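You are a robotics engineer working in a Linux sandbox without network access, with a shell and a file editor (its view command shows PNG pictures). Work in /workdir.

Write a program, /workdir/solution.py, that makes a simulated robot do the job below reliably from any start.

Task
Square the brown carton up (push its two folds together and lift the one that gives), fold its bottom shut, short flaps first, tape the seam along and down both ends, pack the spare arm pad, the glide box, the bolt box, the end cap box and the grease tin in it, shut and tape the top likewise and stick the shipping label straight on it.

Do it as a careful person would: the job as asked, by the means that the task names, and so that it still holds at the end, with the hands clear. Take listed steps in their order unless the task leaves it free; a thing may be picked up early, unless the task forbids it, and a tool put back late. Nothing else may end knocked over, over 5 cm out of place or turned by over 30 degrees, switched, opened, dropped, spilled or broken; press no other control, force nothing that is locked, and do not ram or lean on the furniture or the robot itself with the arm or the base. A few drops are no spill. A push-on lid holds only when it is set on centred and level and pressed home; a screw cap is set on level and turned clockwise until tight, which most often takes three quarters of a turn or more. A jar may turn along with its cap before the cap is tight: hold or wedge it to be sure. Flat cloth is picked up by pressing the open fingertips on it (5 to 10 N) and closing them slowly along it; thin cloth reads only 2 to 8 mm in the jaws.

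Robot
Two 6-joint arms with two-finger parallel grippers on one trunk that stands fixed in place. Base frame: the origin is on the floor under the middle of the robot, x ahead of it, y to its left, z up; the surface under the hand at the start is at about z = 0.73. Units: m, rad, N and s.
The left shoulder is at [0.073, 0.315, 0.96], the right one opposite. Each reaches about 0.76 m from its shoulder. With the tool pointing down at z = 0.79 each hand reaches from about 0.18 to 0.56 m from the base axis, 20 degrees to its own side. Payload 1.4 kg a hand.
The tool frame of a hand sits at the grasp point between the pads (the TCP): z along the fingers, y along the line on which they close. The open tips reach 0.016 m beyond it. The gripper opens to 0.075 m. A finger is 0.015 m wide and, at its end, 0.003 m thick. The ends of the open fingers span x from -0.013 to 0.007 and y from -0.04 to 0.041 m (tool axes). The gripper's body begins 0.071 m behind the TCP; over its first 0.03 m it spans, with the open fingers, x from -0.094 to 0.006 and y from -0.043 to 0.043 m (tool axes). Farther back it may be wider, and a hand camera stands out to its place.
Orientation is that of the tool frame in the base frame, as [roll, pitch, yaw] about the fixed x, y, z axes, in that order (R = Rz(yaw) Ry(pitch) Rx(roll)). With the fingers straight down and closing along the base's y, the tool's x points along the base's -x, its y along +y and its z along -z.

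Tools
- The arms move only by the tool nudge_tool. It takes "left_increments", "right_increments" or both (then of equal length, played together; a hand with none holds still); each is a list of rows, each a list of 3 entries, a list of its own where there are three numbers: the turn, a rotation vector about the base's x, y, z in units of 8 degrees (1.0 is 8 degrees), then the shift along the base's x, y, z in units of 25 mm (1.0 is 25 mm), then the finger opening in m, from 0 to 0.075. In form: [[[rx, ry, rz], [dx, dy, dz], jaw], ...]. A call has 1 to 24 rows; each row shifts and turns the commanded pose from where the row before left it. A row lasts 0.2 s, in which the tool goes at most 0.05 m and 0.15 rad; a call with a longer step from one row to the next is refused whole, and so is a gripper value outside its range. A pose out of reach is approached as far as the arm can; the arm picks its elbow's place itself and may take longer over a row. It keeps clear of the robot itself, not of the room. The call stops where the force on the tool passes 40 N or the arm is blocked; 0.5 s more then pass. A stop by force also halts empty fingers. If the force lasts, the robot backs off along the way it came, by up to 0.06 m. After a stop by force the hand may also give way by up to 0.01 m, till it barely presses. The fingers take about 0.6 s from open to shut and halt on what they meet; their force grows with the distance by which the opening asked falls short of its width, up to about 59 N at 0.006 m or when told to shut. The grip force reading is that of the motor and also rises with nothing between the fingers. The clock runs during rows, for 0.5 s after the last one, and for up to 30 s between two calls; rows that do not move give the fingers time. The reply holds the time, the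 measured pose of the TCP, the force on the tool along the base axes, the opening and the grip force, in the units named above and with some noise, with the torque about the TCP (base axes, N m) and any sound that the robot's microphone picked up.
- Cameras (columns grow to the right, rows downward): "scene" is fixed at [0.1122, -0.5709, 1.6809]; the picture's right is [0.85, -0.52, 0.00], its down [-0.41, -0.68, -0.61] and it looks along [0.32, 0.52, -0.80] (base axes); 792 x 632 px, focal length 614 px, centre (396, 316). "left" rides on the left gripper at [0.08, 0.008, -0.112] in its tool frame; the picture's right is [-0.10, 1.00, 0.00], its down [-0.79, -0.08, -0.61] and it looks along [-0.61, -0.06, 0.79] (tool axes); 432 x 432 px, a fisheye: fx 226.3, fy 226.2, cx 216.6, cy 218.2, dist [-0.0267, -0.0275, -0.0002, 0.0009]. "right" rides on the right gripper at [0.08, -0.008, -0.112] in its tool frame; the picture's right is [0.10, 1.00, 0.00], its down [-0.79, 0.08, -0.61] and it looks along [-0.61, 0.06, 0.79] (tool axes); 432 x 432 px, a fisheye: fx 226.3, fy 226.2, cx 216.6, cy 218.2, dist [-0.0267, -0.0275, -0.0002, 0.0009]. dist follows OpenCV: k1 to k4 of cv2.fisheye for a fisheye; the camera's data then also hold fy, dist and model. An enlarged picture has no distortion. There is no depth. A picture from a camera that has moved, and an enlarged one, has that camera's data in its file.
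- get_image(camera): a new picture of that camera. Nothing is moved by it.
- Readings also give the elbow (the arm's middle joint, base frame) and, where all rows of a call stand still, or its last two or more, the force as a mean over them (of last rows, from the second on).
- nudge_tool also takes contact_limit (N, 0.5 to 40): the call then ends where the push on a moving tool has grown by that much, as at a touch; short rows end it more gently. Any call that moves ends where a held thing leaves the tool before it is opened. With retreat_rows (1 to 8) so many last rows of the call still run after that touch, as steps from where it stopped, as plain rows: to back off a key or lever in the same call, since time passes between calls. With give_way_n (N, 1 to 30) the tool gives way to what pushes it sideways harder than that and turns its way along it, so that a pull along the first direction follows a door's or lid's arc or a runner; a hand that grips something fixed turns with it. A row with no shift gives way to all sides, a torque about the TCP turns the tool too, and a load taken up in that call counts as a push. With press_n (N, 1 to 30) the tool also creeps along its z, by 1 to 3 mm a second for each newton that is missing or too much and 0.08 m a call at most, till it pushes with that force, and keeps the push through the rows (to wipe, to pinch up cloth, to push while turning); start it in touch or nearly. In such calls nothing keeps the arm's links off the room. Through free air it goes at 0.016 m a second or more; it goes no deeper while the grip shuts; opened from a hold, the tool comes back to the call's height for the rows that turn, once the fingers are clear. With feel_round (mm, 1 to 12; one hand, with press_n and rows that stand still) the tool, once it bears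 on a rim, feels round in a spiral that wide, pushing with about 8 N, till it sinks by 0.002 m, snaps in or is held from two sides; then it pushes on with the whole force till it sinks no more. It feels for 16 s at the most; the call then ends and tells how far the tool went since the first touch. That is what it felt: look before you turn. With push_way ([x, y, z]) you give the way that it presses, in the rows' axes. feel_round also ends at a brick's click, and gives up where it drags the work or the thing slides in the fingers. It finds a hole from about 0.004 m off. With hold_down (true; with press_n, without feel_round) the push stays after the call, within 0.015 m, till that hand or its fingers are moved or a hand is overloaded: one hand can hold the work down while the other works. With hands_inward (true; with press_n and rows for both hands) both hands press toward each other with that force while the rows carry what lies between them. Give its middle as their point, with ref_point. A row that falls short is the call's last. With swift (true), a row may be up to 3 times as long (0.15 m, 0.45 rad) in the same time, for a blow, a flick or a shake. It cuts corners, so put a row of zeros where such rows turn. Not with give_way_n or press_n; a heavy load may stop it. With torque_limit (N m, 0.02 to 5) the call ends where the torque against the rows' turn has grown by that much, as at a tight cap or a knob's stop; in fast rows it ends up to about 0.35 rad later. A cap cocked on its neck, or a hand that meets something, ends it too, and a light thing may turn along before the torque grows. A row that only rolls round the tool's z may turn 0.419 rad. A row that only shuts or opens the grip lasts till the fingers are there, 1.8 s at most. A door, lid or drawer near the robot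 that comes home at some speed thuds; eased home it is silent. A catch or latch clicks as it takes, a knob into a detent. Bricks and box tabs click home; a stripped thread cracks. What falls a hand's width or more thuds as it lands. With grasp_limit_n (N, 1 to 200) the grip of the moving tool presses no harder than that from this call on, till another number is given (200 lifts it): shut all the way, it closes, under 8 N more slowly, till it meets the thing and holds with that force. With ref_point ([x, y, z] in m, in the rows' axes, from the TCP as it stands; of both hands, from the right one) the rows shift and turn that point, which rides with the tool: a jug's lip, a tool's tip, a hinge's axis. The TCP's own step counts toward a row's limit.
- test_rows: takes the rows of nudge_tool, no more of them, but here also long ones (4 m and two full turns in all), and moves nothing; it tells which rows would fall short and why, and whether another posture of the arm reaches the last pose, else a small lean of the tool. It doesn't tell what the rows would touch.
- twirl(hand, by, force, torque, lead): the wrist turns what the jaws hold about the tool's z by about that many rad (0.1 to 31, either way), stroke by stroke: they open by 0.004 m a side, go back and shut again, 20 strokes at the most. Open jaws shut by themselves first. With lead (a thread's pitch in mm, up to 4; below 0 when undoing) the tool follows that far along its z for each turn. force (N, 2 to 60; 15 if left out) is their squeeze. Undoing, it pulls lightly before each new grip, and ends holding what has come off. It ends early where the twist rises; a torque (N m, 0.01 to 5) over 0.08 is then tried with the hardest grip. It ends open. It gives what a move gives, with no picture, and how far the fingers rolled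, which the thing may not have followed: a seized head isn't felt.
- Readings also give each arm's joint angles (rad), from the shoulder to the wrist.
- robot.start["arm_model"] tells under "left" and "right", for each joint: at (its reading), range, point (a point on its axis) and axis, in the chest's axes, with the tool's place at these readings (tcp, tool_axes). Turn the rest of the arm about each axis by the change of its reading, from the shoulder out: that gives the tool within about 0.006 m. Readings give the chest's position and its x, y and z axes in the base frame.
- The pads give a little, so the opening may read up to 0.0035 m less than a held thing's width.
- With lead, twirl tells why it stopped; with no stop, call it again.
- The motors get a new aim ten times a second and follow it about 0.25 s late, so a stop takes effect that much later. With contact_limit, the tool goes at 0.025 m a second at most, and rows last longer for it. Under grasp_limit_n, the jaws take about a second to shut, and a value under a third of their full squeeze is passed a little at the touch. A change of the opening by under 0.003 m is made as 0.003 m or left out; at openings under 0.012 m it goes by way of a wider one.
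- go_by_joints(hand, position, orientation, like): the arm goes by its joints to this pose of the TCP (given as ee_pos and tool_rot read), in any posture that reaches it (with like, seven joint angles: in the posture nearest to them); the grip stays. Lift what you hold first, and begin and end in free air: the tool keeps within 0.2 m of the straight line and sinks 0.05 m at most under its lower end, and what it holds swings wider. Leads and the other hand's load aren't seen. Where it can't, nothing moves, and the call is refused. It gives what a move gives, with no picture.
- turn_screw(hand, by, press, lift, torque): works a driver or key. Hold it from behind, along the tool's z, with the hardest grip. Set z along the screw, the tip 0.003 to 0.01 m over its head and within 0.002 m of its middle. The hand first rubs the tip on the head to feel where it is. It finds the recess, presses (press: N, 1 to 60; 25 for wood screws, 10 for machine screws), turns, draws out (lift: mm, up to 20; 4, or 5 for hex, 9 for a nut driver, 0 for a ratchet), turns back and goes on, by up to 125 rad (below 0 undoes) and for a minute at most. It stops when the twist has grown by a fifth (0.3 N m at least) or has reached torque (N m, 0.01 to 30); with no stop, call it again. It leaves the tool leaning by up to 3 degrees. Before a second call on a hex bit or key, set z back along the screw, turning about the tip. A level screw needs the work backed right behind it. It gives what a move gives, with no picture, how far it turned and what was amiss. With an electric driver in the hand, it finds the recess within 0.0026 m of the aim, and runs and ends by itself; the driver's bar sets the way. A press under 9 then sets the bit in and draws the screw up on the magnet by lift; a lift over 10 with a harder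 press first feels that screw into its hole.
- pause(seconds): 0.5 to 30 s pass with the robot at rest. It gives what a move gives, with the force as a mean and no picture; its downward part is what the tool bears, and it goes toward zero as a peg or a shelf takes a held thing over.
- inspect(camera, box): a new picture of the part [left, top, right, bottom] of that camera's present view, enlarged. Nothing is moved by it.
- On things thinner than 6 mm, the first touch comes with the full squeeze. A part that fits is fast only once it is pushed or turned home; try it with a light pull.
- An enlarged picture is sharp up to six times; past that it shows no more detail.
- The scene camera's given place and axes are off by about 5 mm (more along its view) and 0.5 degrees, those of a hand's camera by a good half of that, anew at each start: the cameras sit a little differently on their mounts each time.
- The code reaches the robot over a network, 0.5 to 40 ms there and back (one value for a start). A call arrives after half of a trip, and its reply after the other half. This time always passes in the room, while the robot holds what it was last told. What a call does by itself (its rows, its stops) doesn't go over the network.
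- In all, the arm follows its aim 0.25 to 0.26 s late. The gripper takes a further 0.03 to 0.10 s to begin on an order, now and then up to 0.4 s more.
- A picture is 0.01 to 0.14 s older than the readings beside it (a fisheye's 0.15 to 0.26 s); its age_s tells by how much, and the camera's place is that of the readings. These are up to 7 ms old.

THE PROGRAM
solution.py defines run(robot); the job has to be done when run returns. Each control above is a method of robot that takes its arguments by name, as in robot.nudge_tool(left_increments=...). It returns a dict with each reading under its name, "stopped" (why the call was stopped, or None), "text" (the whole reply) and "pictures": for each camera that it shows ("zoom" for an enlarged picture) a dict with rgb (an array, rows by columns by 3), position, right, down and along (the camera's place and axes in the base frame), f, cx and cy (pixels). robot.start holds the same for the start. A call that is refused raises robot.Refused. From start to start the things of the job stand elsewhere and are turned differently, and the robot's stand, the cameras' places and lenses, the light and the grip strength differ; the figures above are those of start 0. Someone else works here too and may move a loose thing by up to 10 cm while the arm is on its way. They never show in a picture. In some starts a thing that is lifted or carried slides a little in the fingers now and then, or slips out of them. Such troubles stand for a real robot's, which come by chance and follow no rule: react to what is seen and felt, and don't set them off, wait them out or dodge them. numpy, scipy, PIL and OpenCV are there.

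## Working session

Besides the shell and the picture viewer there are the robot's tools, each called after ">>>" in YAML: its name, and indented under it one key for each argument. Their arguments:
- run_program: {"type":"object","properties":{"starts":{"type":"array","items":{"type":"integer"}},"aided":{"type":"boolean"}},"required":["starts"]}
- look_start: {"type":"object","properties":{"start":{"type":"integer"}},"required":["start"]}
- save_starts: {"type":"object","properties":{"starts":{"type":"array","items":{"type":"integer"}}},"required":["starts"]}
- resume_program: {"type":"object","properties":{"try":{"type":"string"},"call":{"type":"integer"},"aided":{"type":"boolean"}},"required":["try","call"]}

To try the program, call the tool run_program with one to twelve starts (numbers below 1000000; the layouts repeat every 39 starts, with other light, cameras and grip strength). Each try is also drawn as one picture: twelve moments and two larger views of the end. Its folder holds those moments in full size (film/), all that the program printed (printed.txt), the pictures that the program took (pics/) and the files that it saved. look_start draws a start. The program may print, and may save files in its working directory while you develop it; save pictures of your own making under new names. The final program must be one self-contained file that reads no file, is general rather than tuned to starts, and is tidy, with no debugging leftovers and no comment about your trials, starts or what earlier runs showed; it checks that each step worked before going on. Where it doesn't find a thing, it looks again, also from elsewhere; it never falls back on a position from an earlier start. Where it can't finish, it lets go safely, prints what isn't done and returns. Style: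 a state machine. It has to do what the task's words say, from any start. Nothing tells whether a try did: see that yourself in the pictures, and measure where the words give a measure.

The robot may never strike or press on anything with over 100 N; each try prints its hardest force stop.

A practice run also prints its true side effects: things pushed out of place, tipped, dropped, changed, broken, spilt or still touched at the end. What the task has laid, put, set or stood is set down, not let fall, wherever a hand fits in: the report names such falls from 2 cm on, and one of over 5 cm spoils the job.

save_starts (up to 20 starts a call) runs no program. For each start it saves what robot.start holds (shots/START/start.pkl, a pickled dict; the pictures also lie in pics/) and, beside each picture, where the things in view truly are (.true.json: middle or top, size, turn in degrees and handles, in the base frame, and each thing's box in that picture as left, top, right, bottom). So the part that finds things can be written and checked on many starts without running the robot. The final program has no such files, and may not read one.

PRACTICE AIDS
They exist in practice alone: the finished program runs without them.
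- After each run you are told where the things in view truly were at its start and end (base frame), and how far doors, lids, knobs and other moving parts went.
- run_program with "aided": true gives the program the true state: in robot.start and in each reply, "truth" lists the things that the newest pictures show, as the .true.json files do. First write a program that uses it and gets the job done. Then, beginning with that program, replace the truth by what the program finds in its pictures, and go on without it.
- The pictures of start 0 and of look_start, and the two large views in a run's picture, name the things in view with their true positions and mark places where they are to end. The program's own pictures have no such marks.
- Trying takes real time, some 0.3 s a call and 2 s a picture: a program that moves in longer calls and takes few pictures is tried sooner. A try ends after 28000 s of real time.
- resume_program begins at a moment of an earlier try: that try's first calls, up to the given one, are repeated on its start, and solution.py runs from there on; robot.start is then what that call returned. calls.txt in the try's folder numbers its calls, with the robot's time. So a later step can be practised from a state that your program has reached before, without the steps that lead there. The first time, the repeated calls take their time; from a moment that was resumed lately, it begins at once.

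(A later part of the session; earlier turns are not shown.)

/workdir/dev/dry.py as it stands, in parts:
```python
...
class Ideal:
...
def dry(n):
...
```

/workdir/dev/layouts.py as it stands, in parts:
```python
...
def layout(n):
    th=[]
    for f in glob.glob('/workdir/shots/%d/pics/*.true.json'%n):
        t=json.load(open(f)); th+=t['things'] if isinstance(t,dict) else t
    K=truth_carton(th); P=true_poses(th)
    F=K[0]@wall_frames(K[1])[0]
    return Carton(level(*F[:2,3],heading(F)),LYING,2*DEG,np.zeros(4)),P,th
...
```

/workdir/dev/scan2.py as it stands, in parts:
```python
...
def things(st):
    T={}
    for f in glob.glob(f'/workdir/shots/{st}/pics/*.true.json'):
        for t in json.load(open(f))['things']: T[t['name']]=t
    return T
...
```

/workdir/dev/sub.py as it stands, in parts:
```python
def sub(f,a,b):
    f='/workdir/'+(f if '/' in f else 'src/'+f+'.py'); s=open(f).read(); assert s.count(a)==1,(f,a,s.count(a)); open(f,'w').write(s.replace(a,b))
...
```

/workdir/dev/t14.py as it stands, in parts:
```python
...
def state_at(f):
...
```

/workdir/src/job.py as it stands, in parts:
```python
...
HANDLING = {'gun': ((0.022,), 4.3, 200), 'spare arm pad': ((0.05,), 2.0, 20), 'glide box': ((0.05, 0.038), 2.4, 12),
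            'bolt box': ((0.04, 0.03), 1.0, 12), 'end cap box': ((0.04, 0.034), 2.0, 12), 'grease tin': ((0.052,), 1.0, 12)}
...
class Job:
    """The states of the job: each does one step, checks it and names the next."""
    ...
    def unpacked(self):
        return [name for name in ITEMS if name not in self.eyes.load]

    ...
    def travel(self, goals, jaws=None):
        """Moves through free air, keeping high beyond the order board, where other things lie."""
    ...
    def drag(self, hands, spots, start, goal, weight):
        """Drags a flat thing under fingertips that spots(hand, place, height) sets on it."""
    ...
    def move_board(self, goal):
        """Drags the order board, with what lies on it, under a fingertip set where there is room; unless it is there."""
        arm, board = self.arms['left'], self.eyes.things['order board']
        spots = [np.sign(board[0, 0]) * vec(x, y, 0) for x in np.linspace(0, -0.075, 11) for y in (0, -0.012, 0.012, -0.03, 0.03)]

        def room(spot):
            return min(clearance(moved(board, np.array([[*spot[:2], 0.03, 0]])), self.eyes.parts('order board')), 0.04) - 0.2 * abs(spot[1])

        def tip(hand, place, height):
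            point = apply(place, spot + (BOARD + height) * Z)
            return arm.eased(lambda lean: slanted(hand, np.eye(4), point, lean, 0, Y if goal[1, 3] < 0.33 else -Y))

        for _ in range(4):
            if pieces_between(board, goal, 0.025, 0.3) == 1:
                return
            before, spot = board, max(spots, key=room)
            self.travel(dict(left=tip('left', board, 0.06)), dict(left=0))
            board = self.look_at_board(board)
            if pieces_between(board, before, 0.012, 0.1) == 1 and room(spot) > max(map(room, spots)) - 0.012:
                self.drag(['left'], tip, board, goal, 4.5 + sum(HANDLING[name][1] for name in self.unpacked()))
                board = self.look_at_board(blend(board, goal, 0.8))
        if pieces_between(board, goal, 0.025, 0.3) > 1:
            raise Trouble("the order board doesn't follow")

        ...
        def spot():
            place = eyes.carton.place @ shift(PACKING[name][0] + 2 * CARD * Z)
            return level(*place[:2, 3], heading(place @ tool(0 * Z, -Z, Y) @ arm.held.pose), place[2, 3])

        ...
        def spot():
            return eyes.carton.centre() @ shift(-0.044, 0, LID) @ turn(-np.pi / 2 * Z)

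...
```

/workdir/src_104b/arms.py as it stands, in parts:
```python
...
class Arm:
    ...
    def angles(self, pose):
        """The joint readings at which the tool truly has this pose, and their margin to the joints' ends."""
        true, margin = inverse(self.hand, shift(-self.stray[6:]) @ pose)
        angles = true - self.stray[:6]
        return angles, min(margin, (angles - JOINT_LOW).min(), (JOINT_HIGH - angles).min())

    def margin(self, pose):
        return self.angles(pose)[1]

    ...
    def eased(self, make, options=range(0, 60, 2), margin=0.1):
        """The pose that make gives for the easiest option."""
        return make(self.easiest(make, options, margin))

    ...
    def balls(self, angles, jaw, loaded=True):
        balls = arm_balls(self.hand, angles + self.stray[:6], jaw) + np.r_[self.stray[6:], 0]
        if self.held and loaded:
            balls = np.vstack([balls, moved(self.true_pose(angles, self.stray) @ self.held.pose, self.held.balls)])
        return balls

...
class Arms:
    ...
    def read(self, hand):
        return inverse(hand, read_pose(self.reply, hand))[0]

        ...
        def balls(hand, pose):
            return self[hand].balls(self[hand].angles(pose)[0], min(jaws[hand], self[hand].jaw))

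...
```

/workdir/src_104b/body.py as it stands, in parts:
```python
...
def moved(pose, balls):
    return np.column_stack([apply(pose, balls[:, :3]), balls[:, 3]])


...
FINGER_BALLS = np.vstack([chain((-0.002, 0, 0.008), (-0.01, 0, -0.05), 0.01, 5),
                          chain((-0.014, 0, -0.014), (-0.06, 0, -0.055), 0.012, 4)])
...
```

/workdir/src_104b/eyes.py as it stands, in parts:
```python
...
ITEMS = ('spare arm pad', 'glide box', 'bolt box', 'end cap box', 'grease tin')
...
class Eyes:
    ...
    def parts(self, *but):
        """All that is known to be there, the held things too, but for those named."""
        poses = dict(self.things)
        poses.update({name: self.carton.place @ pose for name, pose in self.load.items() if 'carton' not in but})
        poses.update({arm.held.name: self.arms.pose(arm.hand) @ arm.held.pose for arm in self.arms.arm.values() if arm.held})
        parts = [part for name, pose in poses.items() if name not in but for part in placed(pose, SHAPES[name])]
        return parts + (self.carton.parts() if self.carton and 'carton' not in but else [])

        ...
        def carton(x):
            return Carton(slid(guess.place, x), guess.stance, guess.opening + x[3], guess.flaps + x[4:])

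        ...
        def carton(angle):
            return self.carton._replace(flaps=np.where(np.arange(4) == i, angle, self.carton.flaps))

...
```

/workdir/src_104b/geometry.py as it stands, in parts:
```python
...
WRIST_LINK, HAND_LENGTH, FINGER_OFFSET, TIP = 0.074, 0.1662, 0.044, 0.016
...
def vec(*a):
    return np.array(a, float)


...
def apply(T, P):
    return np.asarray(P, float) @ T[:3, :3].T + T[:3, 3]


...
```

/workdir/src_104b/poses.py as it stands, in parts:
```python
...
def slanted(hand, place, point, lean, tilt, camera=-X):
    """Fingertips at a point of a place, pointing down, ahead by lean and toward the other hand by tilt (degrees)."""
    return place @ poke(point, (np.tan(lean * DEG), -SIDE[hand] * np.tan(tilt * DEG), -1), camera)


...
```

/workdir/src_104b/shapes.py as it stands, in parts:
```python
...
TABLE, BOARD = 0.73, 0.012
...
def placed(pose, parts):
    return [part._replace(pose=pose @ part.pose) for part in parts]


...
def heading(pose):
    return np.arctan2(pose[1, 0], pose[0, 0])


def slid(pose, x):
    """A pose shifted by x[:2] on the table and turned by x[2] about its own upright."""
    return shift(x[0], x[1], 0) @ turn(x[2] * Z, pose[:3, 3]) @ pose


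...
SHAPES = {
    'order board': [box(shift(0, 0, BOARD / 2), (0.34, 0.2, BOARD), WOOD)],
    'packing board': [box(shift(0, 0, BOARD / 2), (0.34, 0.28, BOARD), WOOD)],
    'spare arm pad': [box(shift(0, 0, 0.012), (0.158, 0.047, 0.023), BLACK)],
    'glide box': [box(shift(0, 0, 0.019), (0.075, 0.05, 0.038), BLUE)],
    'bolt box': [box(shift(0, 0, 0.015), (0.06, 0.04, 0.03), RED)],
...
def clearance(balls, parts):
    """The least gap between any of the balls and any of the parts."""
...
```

View /workdir/view/m.png

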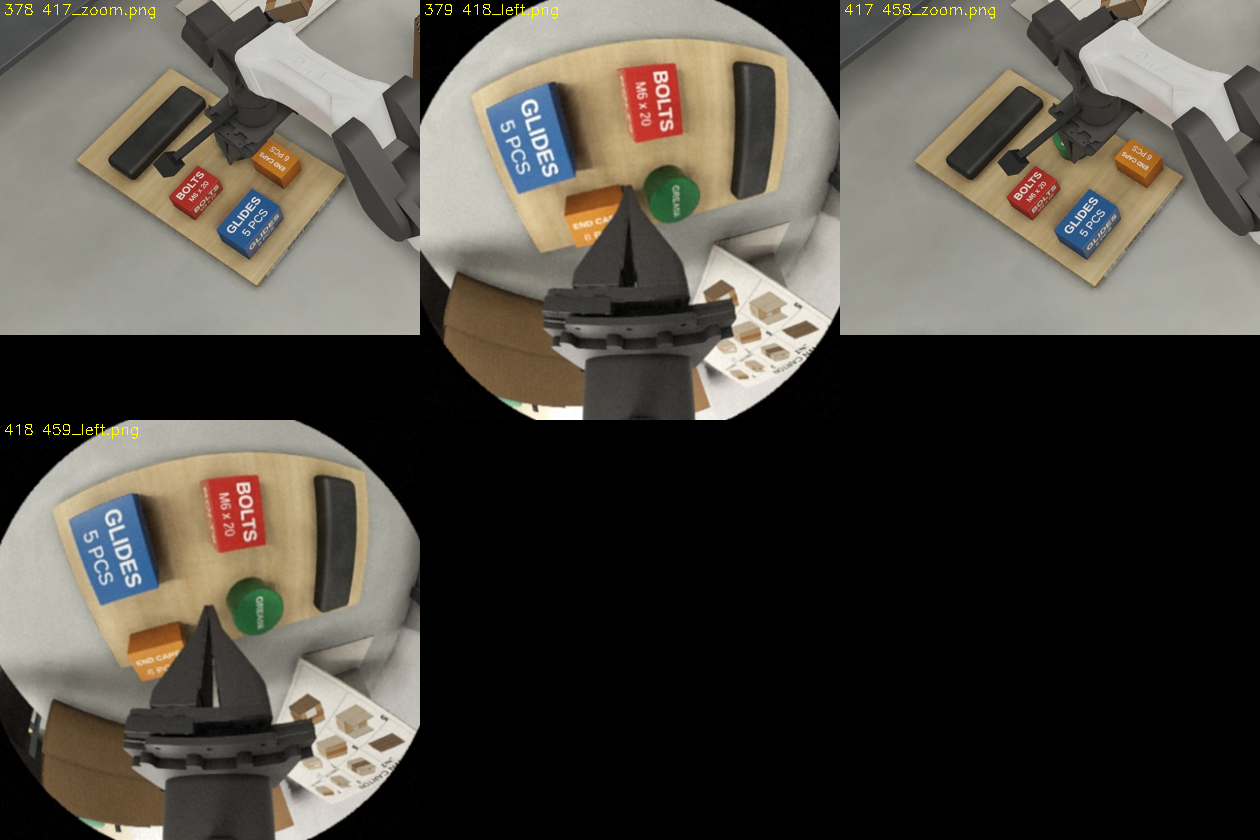

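```bash
cd /workdir && awk '$1>=376 && $1<=400' runs/106_start119/log.txt | grep "end cap" | cut -c1-130; cat > /tmp/t.py <<'EOF'
__name__='x'
exec(open('/workdir/dev/t14.py').read())
j,V,st=state_at('/workdir/runs/106_start119/n0379_find.pkl')
arm=j.arms['left']; E=j.eyes; board=E.things['order board']
print('goal',arm.goal.round(3)); print('tip',apply(arm.goal,TIP*Z).round(3),'lean',np.degrees(np.arccos(-arm.goal[2,2])).round(1),'margin',arm.margin(arm.goal))
p=apply(arm.goal,TIP*Z)-0.06*Z
T=arm.eased(lambda lean: slanted('left',np.eye(4),p-0.002*Z,lean,0,Y))
print('down lean',np.degrees(np.arccos(-T[2,2])).round(1),'margin',arm.margin(T), 'q',arm.angles(T)[0].round(2))
for n in ITEMS:
    print(n,E.things[n][:2,3].round(3),'%.4f'%clearance(moved(T,FINGER_BALLS),placed(E.things[n],SHAPES[n])),'%.4f'%clearance(arm.balls(arm.angles(T)[0],0),placed(E.things[n],SHAPES[n])))
print('carton',clearance(arm.balls(arm.angles(T)[0],0),E.carton.parts()))
EOF
python3 /tmp/t.py
```

```text
379 find met [0.09 0.67] end cap box at 0.586 0.229 0.743 3 err -0.0 -0.2 0.7 mm 0.3 deg
398 find met [0.24 0.62] end cap box at 0.550 0.209 0.742 4 err -4.1 2.5 -0.3 mm 0.5 deg
goal [[-0.     0.985  0.174  0.606]
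 [ 1.     0.    -0.     0.276]
 [-0.     0.174 -0.985  0.818]
 [ 0.     0.     0.     1.   ]]
tip [0.609 0.276 0.802] lean 10.0 margin 0.13656257949985318
down lean 8.0 margin 0.1118080046561093 q [-0.12  1.34  0.59  1.12 -0.    1.46]
spare arm pad [0.763 0.297] 0.1229 0.1203
glide box [0.549 0.321] 0.0211 0.0194
bolt box [0.646 0.333] 0.0233 0.0222
end cap box [0.586 0.229] -0.0055 -0.0058
grease tin [0.661 0.237] 0.0223 0.0205
carton 0.10270737663051412
```

```bash
cd /workdir && cat > dev/t22.py <<'EOF'
import sys,time
__name__='x'
exec(open('/workdir/dev/dry.py').read())
for n in range(28):
    C,P,th=layout(n); r=Ideal(n); j=Job(r); arm=j.arms['left']
    board=slid(P['order board'],(0,0,-np.pi*np.round(heading(P['order board'])/np.pi)))
    parts=[p for k in ITEMS for p in placed(P[k],SHAPES[k])]
    spots=[np.sign(board[0,0])*vec(x,y,0) for x in np.linspace(0,-0.075,11) for y in (0,-0.012,0.012,-0.03,0.03)]
    def tip(spot):
        point=apply(board,spot+BOARD*Z); return arm.eased(lambda lean: slanted('left',np.eye(4),point,lean,0,Y if board[1,3]<0.33 else -Y))
    old=lambda s:min(clearance(moved(board,np.array([[*s[:2],0.03,0]])),parts),0.04)-0.2*abs(s[1])
    fg=lambda s:clearance(moved(tip(s),FINGER_BALLS),parts)
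    new=lambda s:min(fg(s),0.02)-0.3*abs(s[1])
    t=time.time(); b=max(spots,key=new); t=time.time()-t; a=max(spots,key=old)
    print(n,board[:2,3].round(2),'old',(a[:2]*1000).round(),'gap %.0f'%(fg(a)*1000),'new',(b[:2]*1000).round(),'gap %.0f'%(fg(b)*1000),'%.2fs'%t)
EOF
python3 dev/t22.py
```

```text
0 [0.49 0.38] old [-38.   0.] gap 18 new [-38.   0.] gap 18 0.02s
1 [0.59 0.34] old [-30.   0.] gap 15 new [-38.   0.] gap 20 0.03s
2 [0.67 0.29] old [-60. -12.] gap 10 new [-52. -12.] gap 16 0.11s
3 [0.56 0.34] old [-60. -12.] gap 12 new [-68.   0.] gap 11 0.02s
4 [0.5 0.3] old [-60. -12.] gap 15 new [-60.   0.] gap 16 0.02s
5 [0.62 0.32] old [-38.   0.] gap 23 new [-38.   0.] gap 23 0.04s
6 [0.51 0.44] old [-60. -12.] gap 12 new [-68.   0.] gap 10 0.02s
7 [0.42 0.27] old [-60. -12.] gap 15 new [-60.   0.] gap 16 0.02s
8 [0.55 0.28] old [-60. -12.] gap 14 new [-60.   0.] gap 15 0.02s
9 [0.61 0.4 ] old [-60. -12.] gap 8 new [-68.   0.] gap 13 0.04s
10 [0.51 0.25] old [-60. -12.] gap 11 new [-60.   0.] gap 14 0.02s
11 [0.47 0.24] old [-60. -12.] gap 14 new [-60.   0.] gap 15 0.02s
12 [0.43 0.24] old [-60. -12.] gap 14 new [-60.   0.] gap 16 0.02s
13 [0.52 0.29] old [-38.   0.] gap 22 new [-38.   0.] gap 22 0.02s
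14 [0.5  0.35] old [-38.   0.] gap 20 new [-38.   0.] gap 20 0.02s
15 [0.54 0.47] old [-60. -12.] gap 14 new [-60.   0.] gap 10 0.02s
16 [0.63 0.28] old [-60. -12.] gap 12 new [-60.   0.] gap 15 0.06s
17 [0.5  0.38] old [-60. -12.] gap 12 new [-68.   0.] gap 11 0.02s
18 [0.46 0.28] old [-60. -12.] gap 13 new [-60.   0.] gap 16 0.02s
19 [0.49 0.45] old [-60. -12.] gap 13 new [-60. -12.] gap 13 0.02s
20 [0.46 0.39] old [-38.   0.] gap 20 new [-38.   0.] gap 20 0.02s
21 [0.53 0.43] old [-60. -12.] gap 7 new [-68.   0.] gap 12 0.02s
22 [0.51 0.38] old [-60. -12.] gap 12 new [-60.   0.] gap 11 0.02s
23 [0.51 0.44] old [-60. -12.] gap 10 new [-68.   0.] gap 12 0.02s
24 [0.48 0.37] old [-60. -12.] gap 7 new [-68.   0.] gap 12 0.02s
25 [0.61 0.35] old [-30.   0.] gap 15 new [-38.   0.] gap 20 0.04s
26 [0.52 0.38] old [-38.   0.] gap 20 new [-38.   0.] gap 20 0.02s
27 [0.55 0.34] old [-60. -12.] gap 12 new [-68.   0.] gap 11 0.02s
```

```bash
cd /workdir && cat > /tmp/e.py <<'EOF'
exec(open('/workdir/dev/sub.py').read())
sub('job', """        def room(spot):
            return min(clearance(moved(board, np.array([[*spot[:2], 0.03, 0]])), self.eyes.parts('order board')), 0.04) - 0.2 * abs(spot[1])

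        def tip(hand, place, height):
            point = apply(place, spot + (BOARD + height) * Z)
            return arm.eased(lambda lean: slanted(hand, np.eye(4), point, lean, 0, Y if goal[1, 3] < 0.33 else -Y))
""", """        def tip(place, spot, height):
            point = apply(place, spot + (BOARD + height) * Z)
            return arm.eased(lambda lean: slanted('left', np.eye(4), point, lean, 0, Y if goal[1, 3] < 0.33 else -Y))

        def room(spot):
            return min(clearance(moved(tip(board, spot, 0), FINGER_BALLS), self.eyes.parts('order board')), 0.02) - 0.3 * abs(spot[1])
""")
sub('job', """            self.travel(dict(left=tip('left', board, 0.06)), dict(left=0))
""", """            self.travel(dict(left=tip(board, spot, 0.06)), dict(left=0))
""")
sub('job', """room(spot) > max(map(room, spots)) - 0.012:
                self.drag(['left'], tip, board, goal, 4.5 + sum(HANDLING[name][1] for name in self.unpacked()))
""", """room(spot) > max(map(room, spots)) - 0.006:
                weight = 4.5 + sum(HANDLING[name][1] for name in self.unpacked())
                self.drag(['left'], lambda hand, place, height: tip(place, spot, height), board, goal, weight)
""")
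EOF
python3 /tmp/e.py; sed -n '/def move_board/,/def clasp/p' src/job.py; dev/g 106_start136 "== pack" 200 | awk '$1>=505 && $1<=560' | grep -v "find met.*\(order\)" | cut -c1-190 | head -40;  dev/g 106_start136 "== pack" 200 | awk '$1>=596 && $1<=665' | cut -c1-190
```

```text
    def move_board(self, goal):
        """Drags the order board, with what lies on it, under a fingertip set where there is room; unless it is there."""
        arm, board = self.arms['left'], self.eyes.things['order board']
        spots = [np.sign(board[0, 0]) * vec(x, y, 0) for x in np.linspace(0, -0.075, 11) for y in (0, -0.012, 0.012, -0.03, 0.03)]

        def tip(place, spot, height):
            point = apply(place, spot + (BOARD + height) * Z)
            return arm.eased(lambda lean: slanted('left', np.eye(4), point, lean, 0, Y if goal[1, 3] < 0.33 else -Y))

        def room(spot):
            return min(clearance(moved(tip(board, spot, 0), FINGER_BALLS), self.eyes.parts('order board')), 0.02) - 0.3 * abs(spot[1])

        for _ in range(4):
            if pieces_between(board, goal, 0.025, 0.3) == 1:
                return
            before, spot = board, max(spots, key=room)
            self.travel(dict(left=tip(board, spot, 0.06)), dict(left=0))
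            board = self.look_at_board(board)
            if pieces_between(board, before, 0.012, 0.1) == 1 and room(spot) > max(map(room, spots)) - 0.006:
                weight = 4.5 + sum(HANDLING[name][1] for name in self.unpacked())
                self.drag(['left'], lambda hand, place, height: tip(place, spot, height), board, goal, weight)
                board = self.look_at_board(blend(board, goal, 0.8))
        if pieces_between(board, goal, 0.025, 0.3) > 1:
            raise Trouble("the order board doesn't follow")

    def clasp(self, height, goal, goal_height):
505 find met [0.67] grease tin at 0.424 0.396 0.742 -8 err 1.0 3.3 -0.2 mm 89.9 deg
510 find met [0.69] grease tin at 0.424 0.396 0.741 -8 err 0.9 3.0 -0.6 mm 89.9 deg
511    down l dp [5 2 0] F [-0.3 -0.3 -0.4] jaw 74.9
514    ! nudge_tool {'stopped': 'stopped in row 5 (left hand): the held thing left the tool; the commanded pose is now the measured one', 'stopped in row 5 (left hand)': 'the held thing left
515    TROUBLE pack stopped in row 5 (left hand): the held thing left the tool; the commanded pose is now the measured one T[0.369 0.032 0.782] b-128 tilt -0 open 88.6 bot 90/90/90/90 F [ 0 
515 == recover t=713
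532 find met [0.78 0.79] grease tin at 0.421 0.395 0.742 -8 err -2.1 3.1 0.3 mm 89.8 deg
535 carton met [0.65] at 0.369 0.038 52 open 91 flaps -1/1/-0/-1 err [-0.3 5.6 0.9] 0.4 tilt -0 open 88.6 bot 90/90/90/90
535 == fetch_board t=730
538 find met [0.77] grease tin at 0.420 0.394 0.742 -9 err -2.4 2.2 -0.0 mm 89.7 deg
539 == pack t=736
542 find met [0.65] grease tin at 0.423 0.395 0.742 -9 err 0.2 3.5 -0.4 mm 89.7 deg
547 find met [0.62] grease tin at 0.421 0.396 0.741 -9 err -1.4 4.6 -0.8 mm 89.7 deg
548    down l dp [2 0 3] F [-0.1 0.2 -1.6] jaw 74.5
554 held met [0.79] moved [-2. 0.3 1.6] turned [-0. -1.1 0. ] grease tin at 0.396 0.057 0.935 -38 err 3.6 -0.6 -0.8 mm 89.4 deg
554 carton met [0.67] at 0.369 0.033 52 open 91 flaps -1/1/-1/0 err [-0.8 1.3 0.9] -0.1 tilt -0 open 88.6 bot 90/90/90/90
603 carton met [0.61] at 0.459 0.040 63 open 91 flaps -1/1/-4/0 err [1. 3.3 0.7] -0.7 tilt -0 open 88.6 bot 90/90/90/90
603 == fold_short t=811
607 carton met [0.66] at 0.458 0.038 64 open 92 flaps -0/1/-3/-0 err [0.4 1.2 0.7] 0.2 tilt 0 open 88.6 bot 90/90/90/90
610    stroke 18 18 tips 15 13 reach 62 73 T[0.458 0.037 0.782] b-116 tilt -0 open 88.6 bot 90/90/90/90 top -2/12/-1/9 F [ 2 -2 0] [-2 2 -2]
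612    stroke 45 45 tips 32 24 reach 40 62 T[0.457 0.037 0.782] b-116 tilt -0 open 88.6 bot 90/90/90/90 top -2/22/-1/22 F [ 4 -2 -2] [-4 3 -4]
614    stroke 75 75 tips 80 68 reach 35 59 T[0.457 0.037 0.782] b-116 tilt 0 open 88.6 bot 90/90/90/90 top -2/65/-1/68 F [ 3 -1 -3] [-1 2 -5]
615    TROUBLE fold_short a flap doesn't give T[0.457 0.037 0.782] b-116 tilt 0 open 88.6 bot 90/90/90/90 top -2/65/-1/68 F [ 3 -1 -3] [-1 2 -5]
615 == recover t=826
628 carton met [0.87] at 0.457 0.038 63 open 92 flaps -1/26/-2/34 err [1. 0.7 1. ] -0.4 tilt 0 open 88.6 bot 90/90/90/90 top -2/65/-1/37
628 long flap was -2.24 got [-2.3] met [0.97 0.97]
628 long flap was -1.14 got [-1.4] met [0.70 0.71]
631 carton met [0.85] at 0.457 0.037 63 open 92 flaps -1/27/-3/34 err [1.3 0.5 1. ] -0.5 tilt 0 open 88.6 bot 90/90/90/90 top -2/65/-1/37
631 == fold_short t=841
635 carton met [0.60] at 0.459 0.037 64 open 91 flaps -1/27/-3/35 err [3. 0.1 0.7] 0.7 tilt 0 open 88.6 bot 90/90/90/90 top -2/33/-1/37
638    stroke 18 18 tips 32 32 reach 72 73 T[0.456 0.037 0.782] b-117 tilt 0 open 88.6 bot 90/90/90/90 top -2/33/-1/37 F [0 0 0] [ 0 0 -1]
640    stroke 45 45 tips 48 51 reach 65 70 T[0.456 0.037 0.782] b-117 tilt 0 open 88.6 bot 90/90/90/90 top -2/50/-1/45 F [ 1 0 -1] [-1 0 -2]
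642    stroke 75 75 tips 74 76 reach 61 68 T[0.456 0.037 0.782] b-117 tilt 0 open 88.6 bot 90/90/90/90 top -2/73/-1/68 F [ 1 1 -2] [ 1 1 -4]
644    stroke 110 110 tips 109 108 reach 58 64 T[0.456 0.037 0.782] b-117 tilt 0 open 88.6 bot 90/90/90/90 top -2/106/-1/105 F [ 0 2 -2] [ 2 0 -4]
646    stroke 140 140 tips 138 140 reach 57 65 T[0.456 0.037 0.783] b-117 tilt 0 open 88.6 bot 90/90/90/90 top -2/139/-1/136 F [-2 1 -2] [ 2 -1 -1]
648    bend 151 143 T[0.456 0.037 0.783] b-117 tilt 0 open 88.6 bot 90/90/90/90 top -2/141/-1/149 F [-2 1 0] [ 2 -2 -1]
650    bend 151 143 T[0.456 0.037 0.783] b-117 tilt 0 open 88.6 bot 90/90/90/90 top -2/141/-1/149 F [-2 1 0] [ 4 -2 -1]
652    held T[0.456 0.037 0.782] b-117 tilt -0 open 88.6 bot 90/90/90/90 top -2/141/-1/150 F [-3 1 0] [ 4 -2 -3]
661 carton met [0.63] at 0.457 0.039 63 open 92 flaps -0/91/-1/88 err [0.4 1.9 0.9] 0.1 tilt 0 open 88.6 bot 90/90/90/90 top -2/86/-1/92
661 long flap was -1.27 got [-1.3] met [0.80 0.80]
661 long flap was -0.15 got [-0.2] met [0.69 0.69]
661 == fold_long t=905
665 carton met [0.64] at 0.456 0.040 63 open 92 flaps 1/90/-1/87 err [-0. 2.7 0.6] -0.4 tilt 0 open 88.6 bot 90/90/90/90 top -2/86/-1/92
```

```bash
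cd /workdir && python3 dev/build.py && dev/dd 2 9 >/dev/null; dev/df 2 9; tail -1 /tmp/dry_2.txt; python3 dev/build.py; rm -rf src_107; cp -r src src_107
```

```text
2 squeeze around l -0.005@423 end cap; around r -0.001@394 packing
2 square_up around l -0.004@394 end cap
2 draw_label around r -0.000@852 label
2 lay_label around l -0.000@896 label; around r 0.003@896 label; arms -0.022@892
9 squeeze around l -0.001@441 end cap; around r 0.002@394 packing
9 square_up around l 0.000@394 end cap
9 draw_label around r -0.000@852 label
9 lay_label around l -0.000@896 label; around r 0.003@896 label; arms -0.022@892
2 calls 479 rows 2937
```

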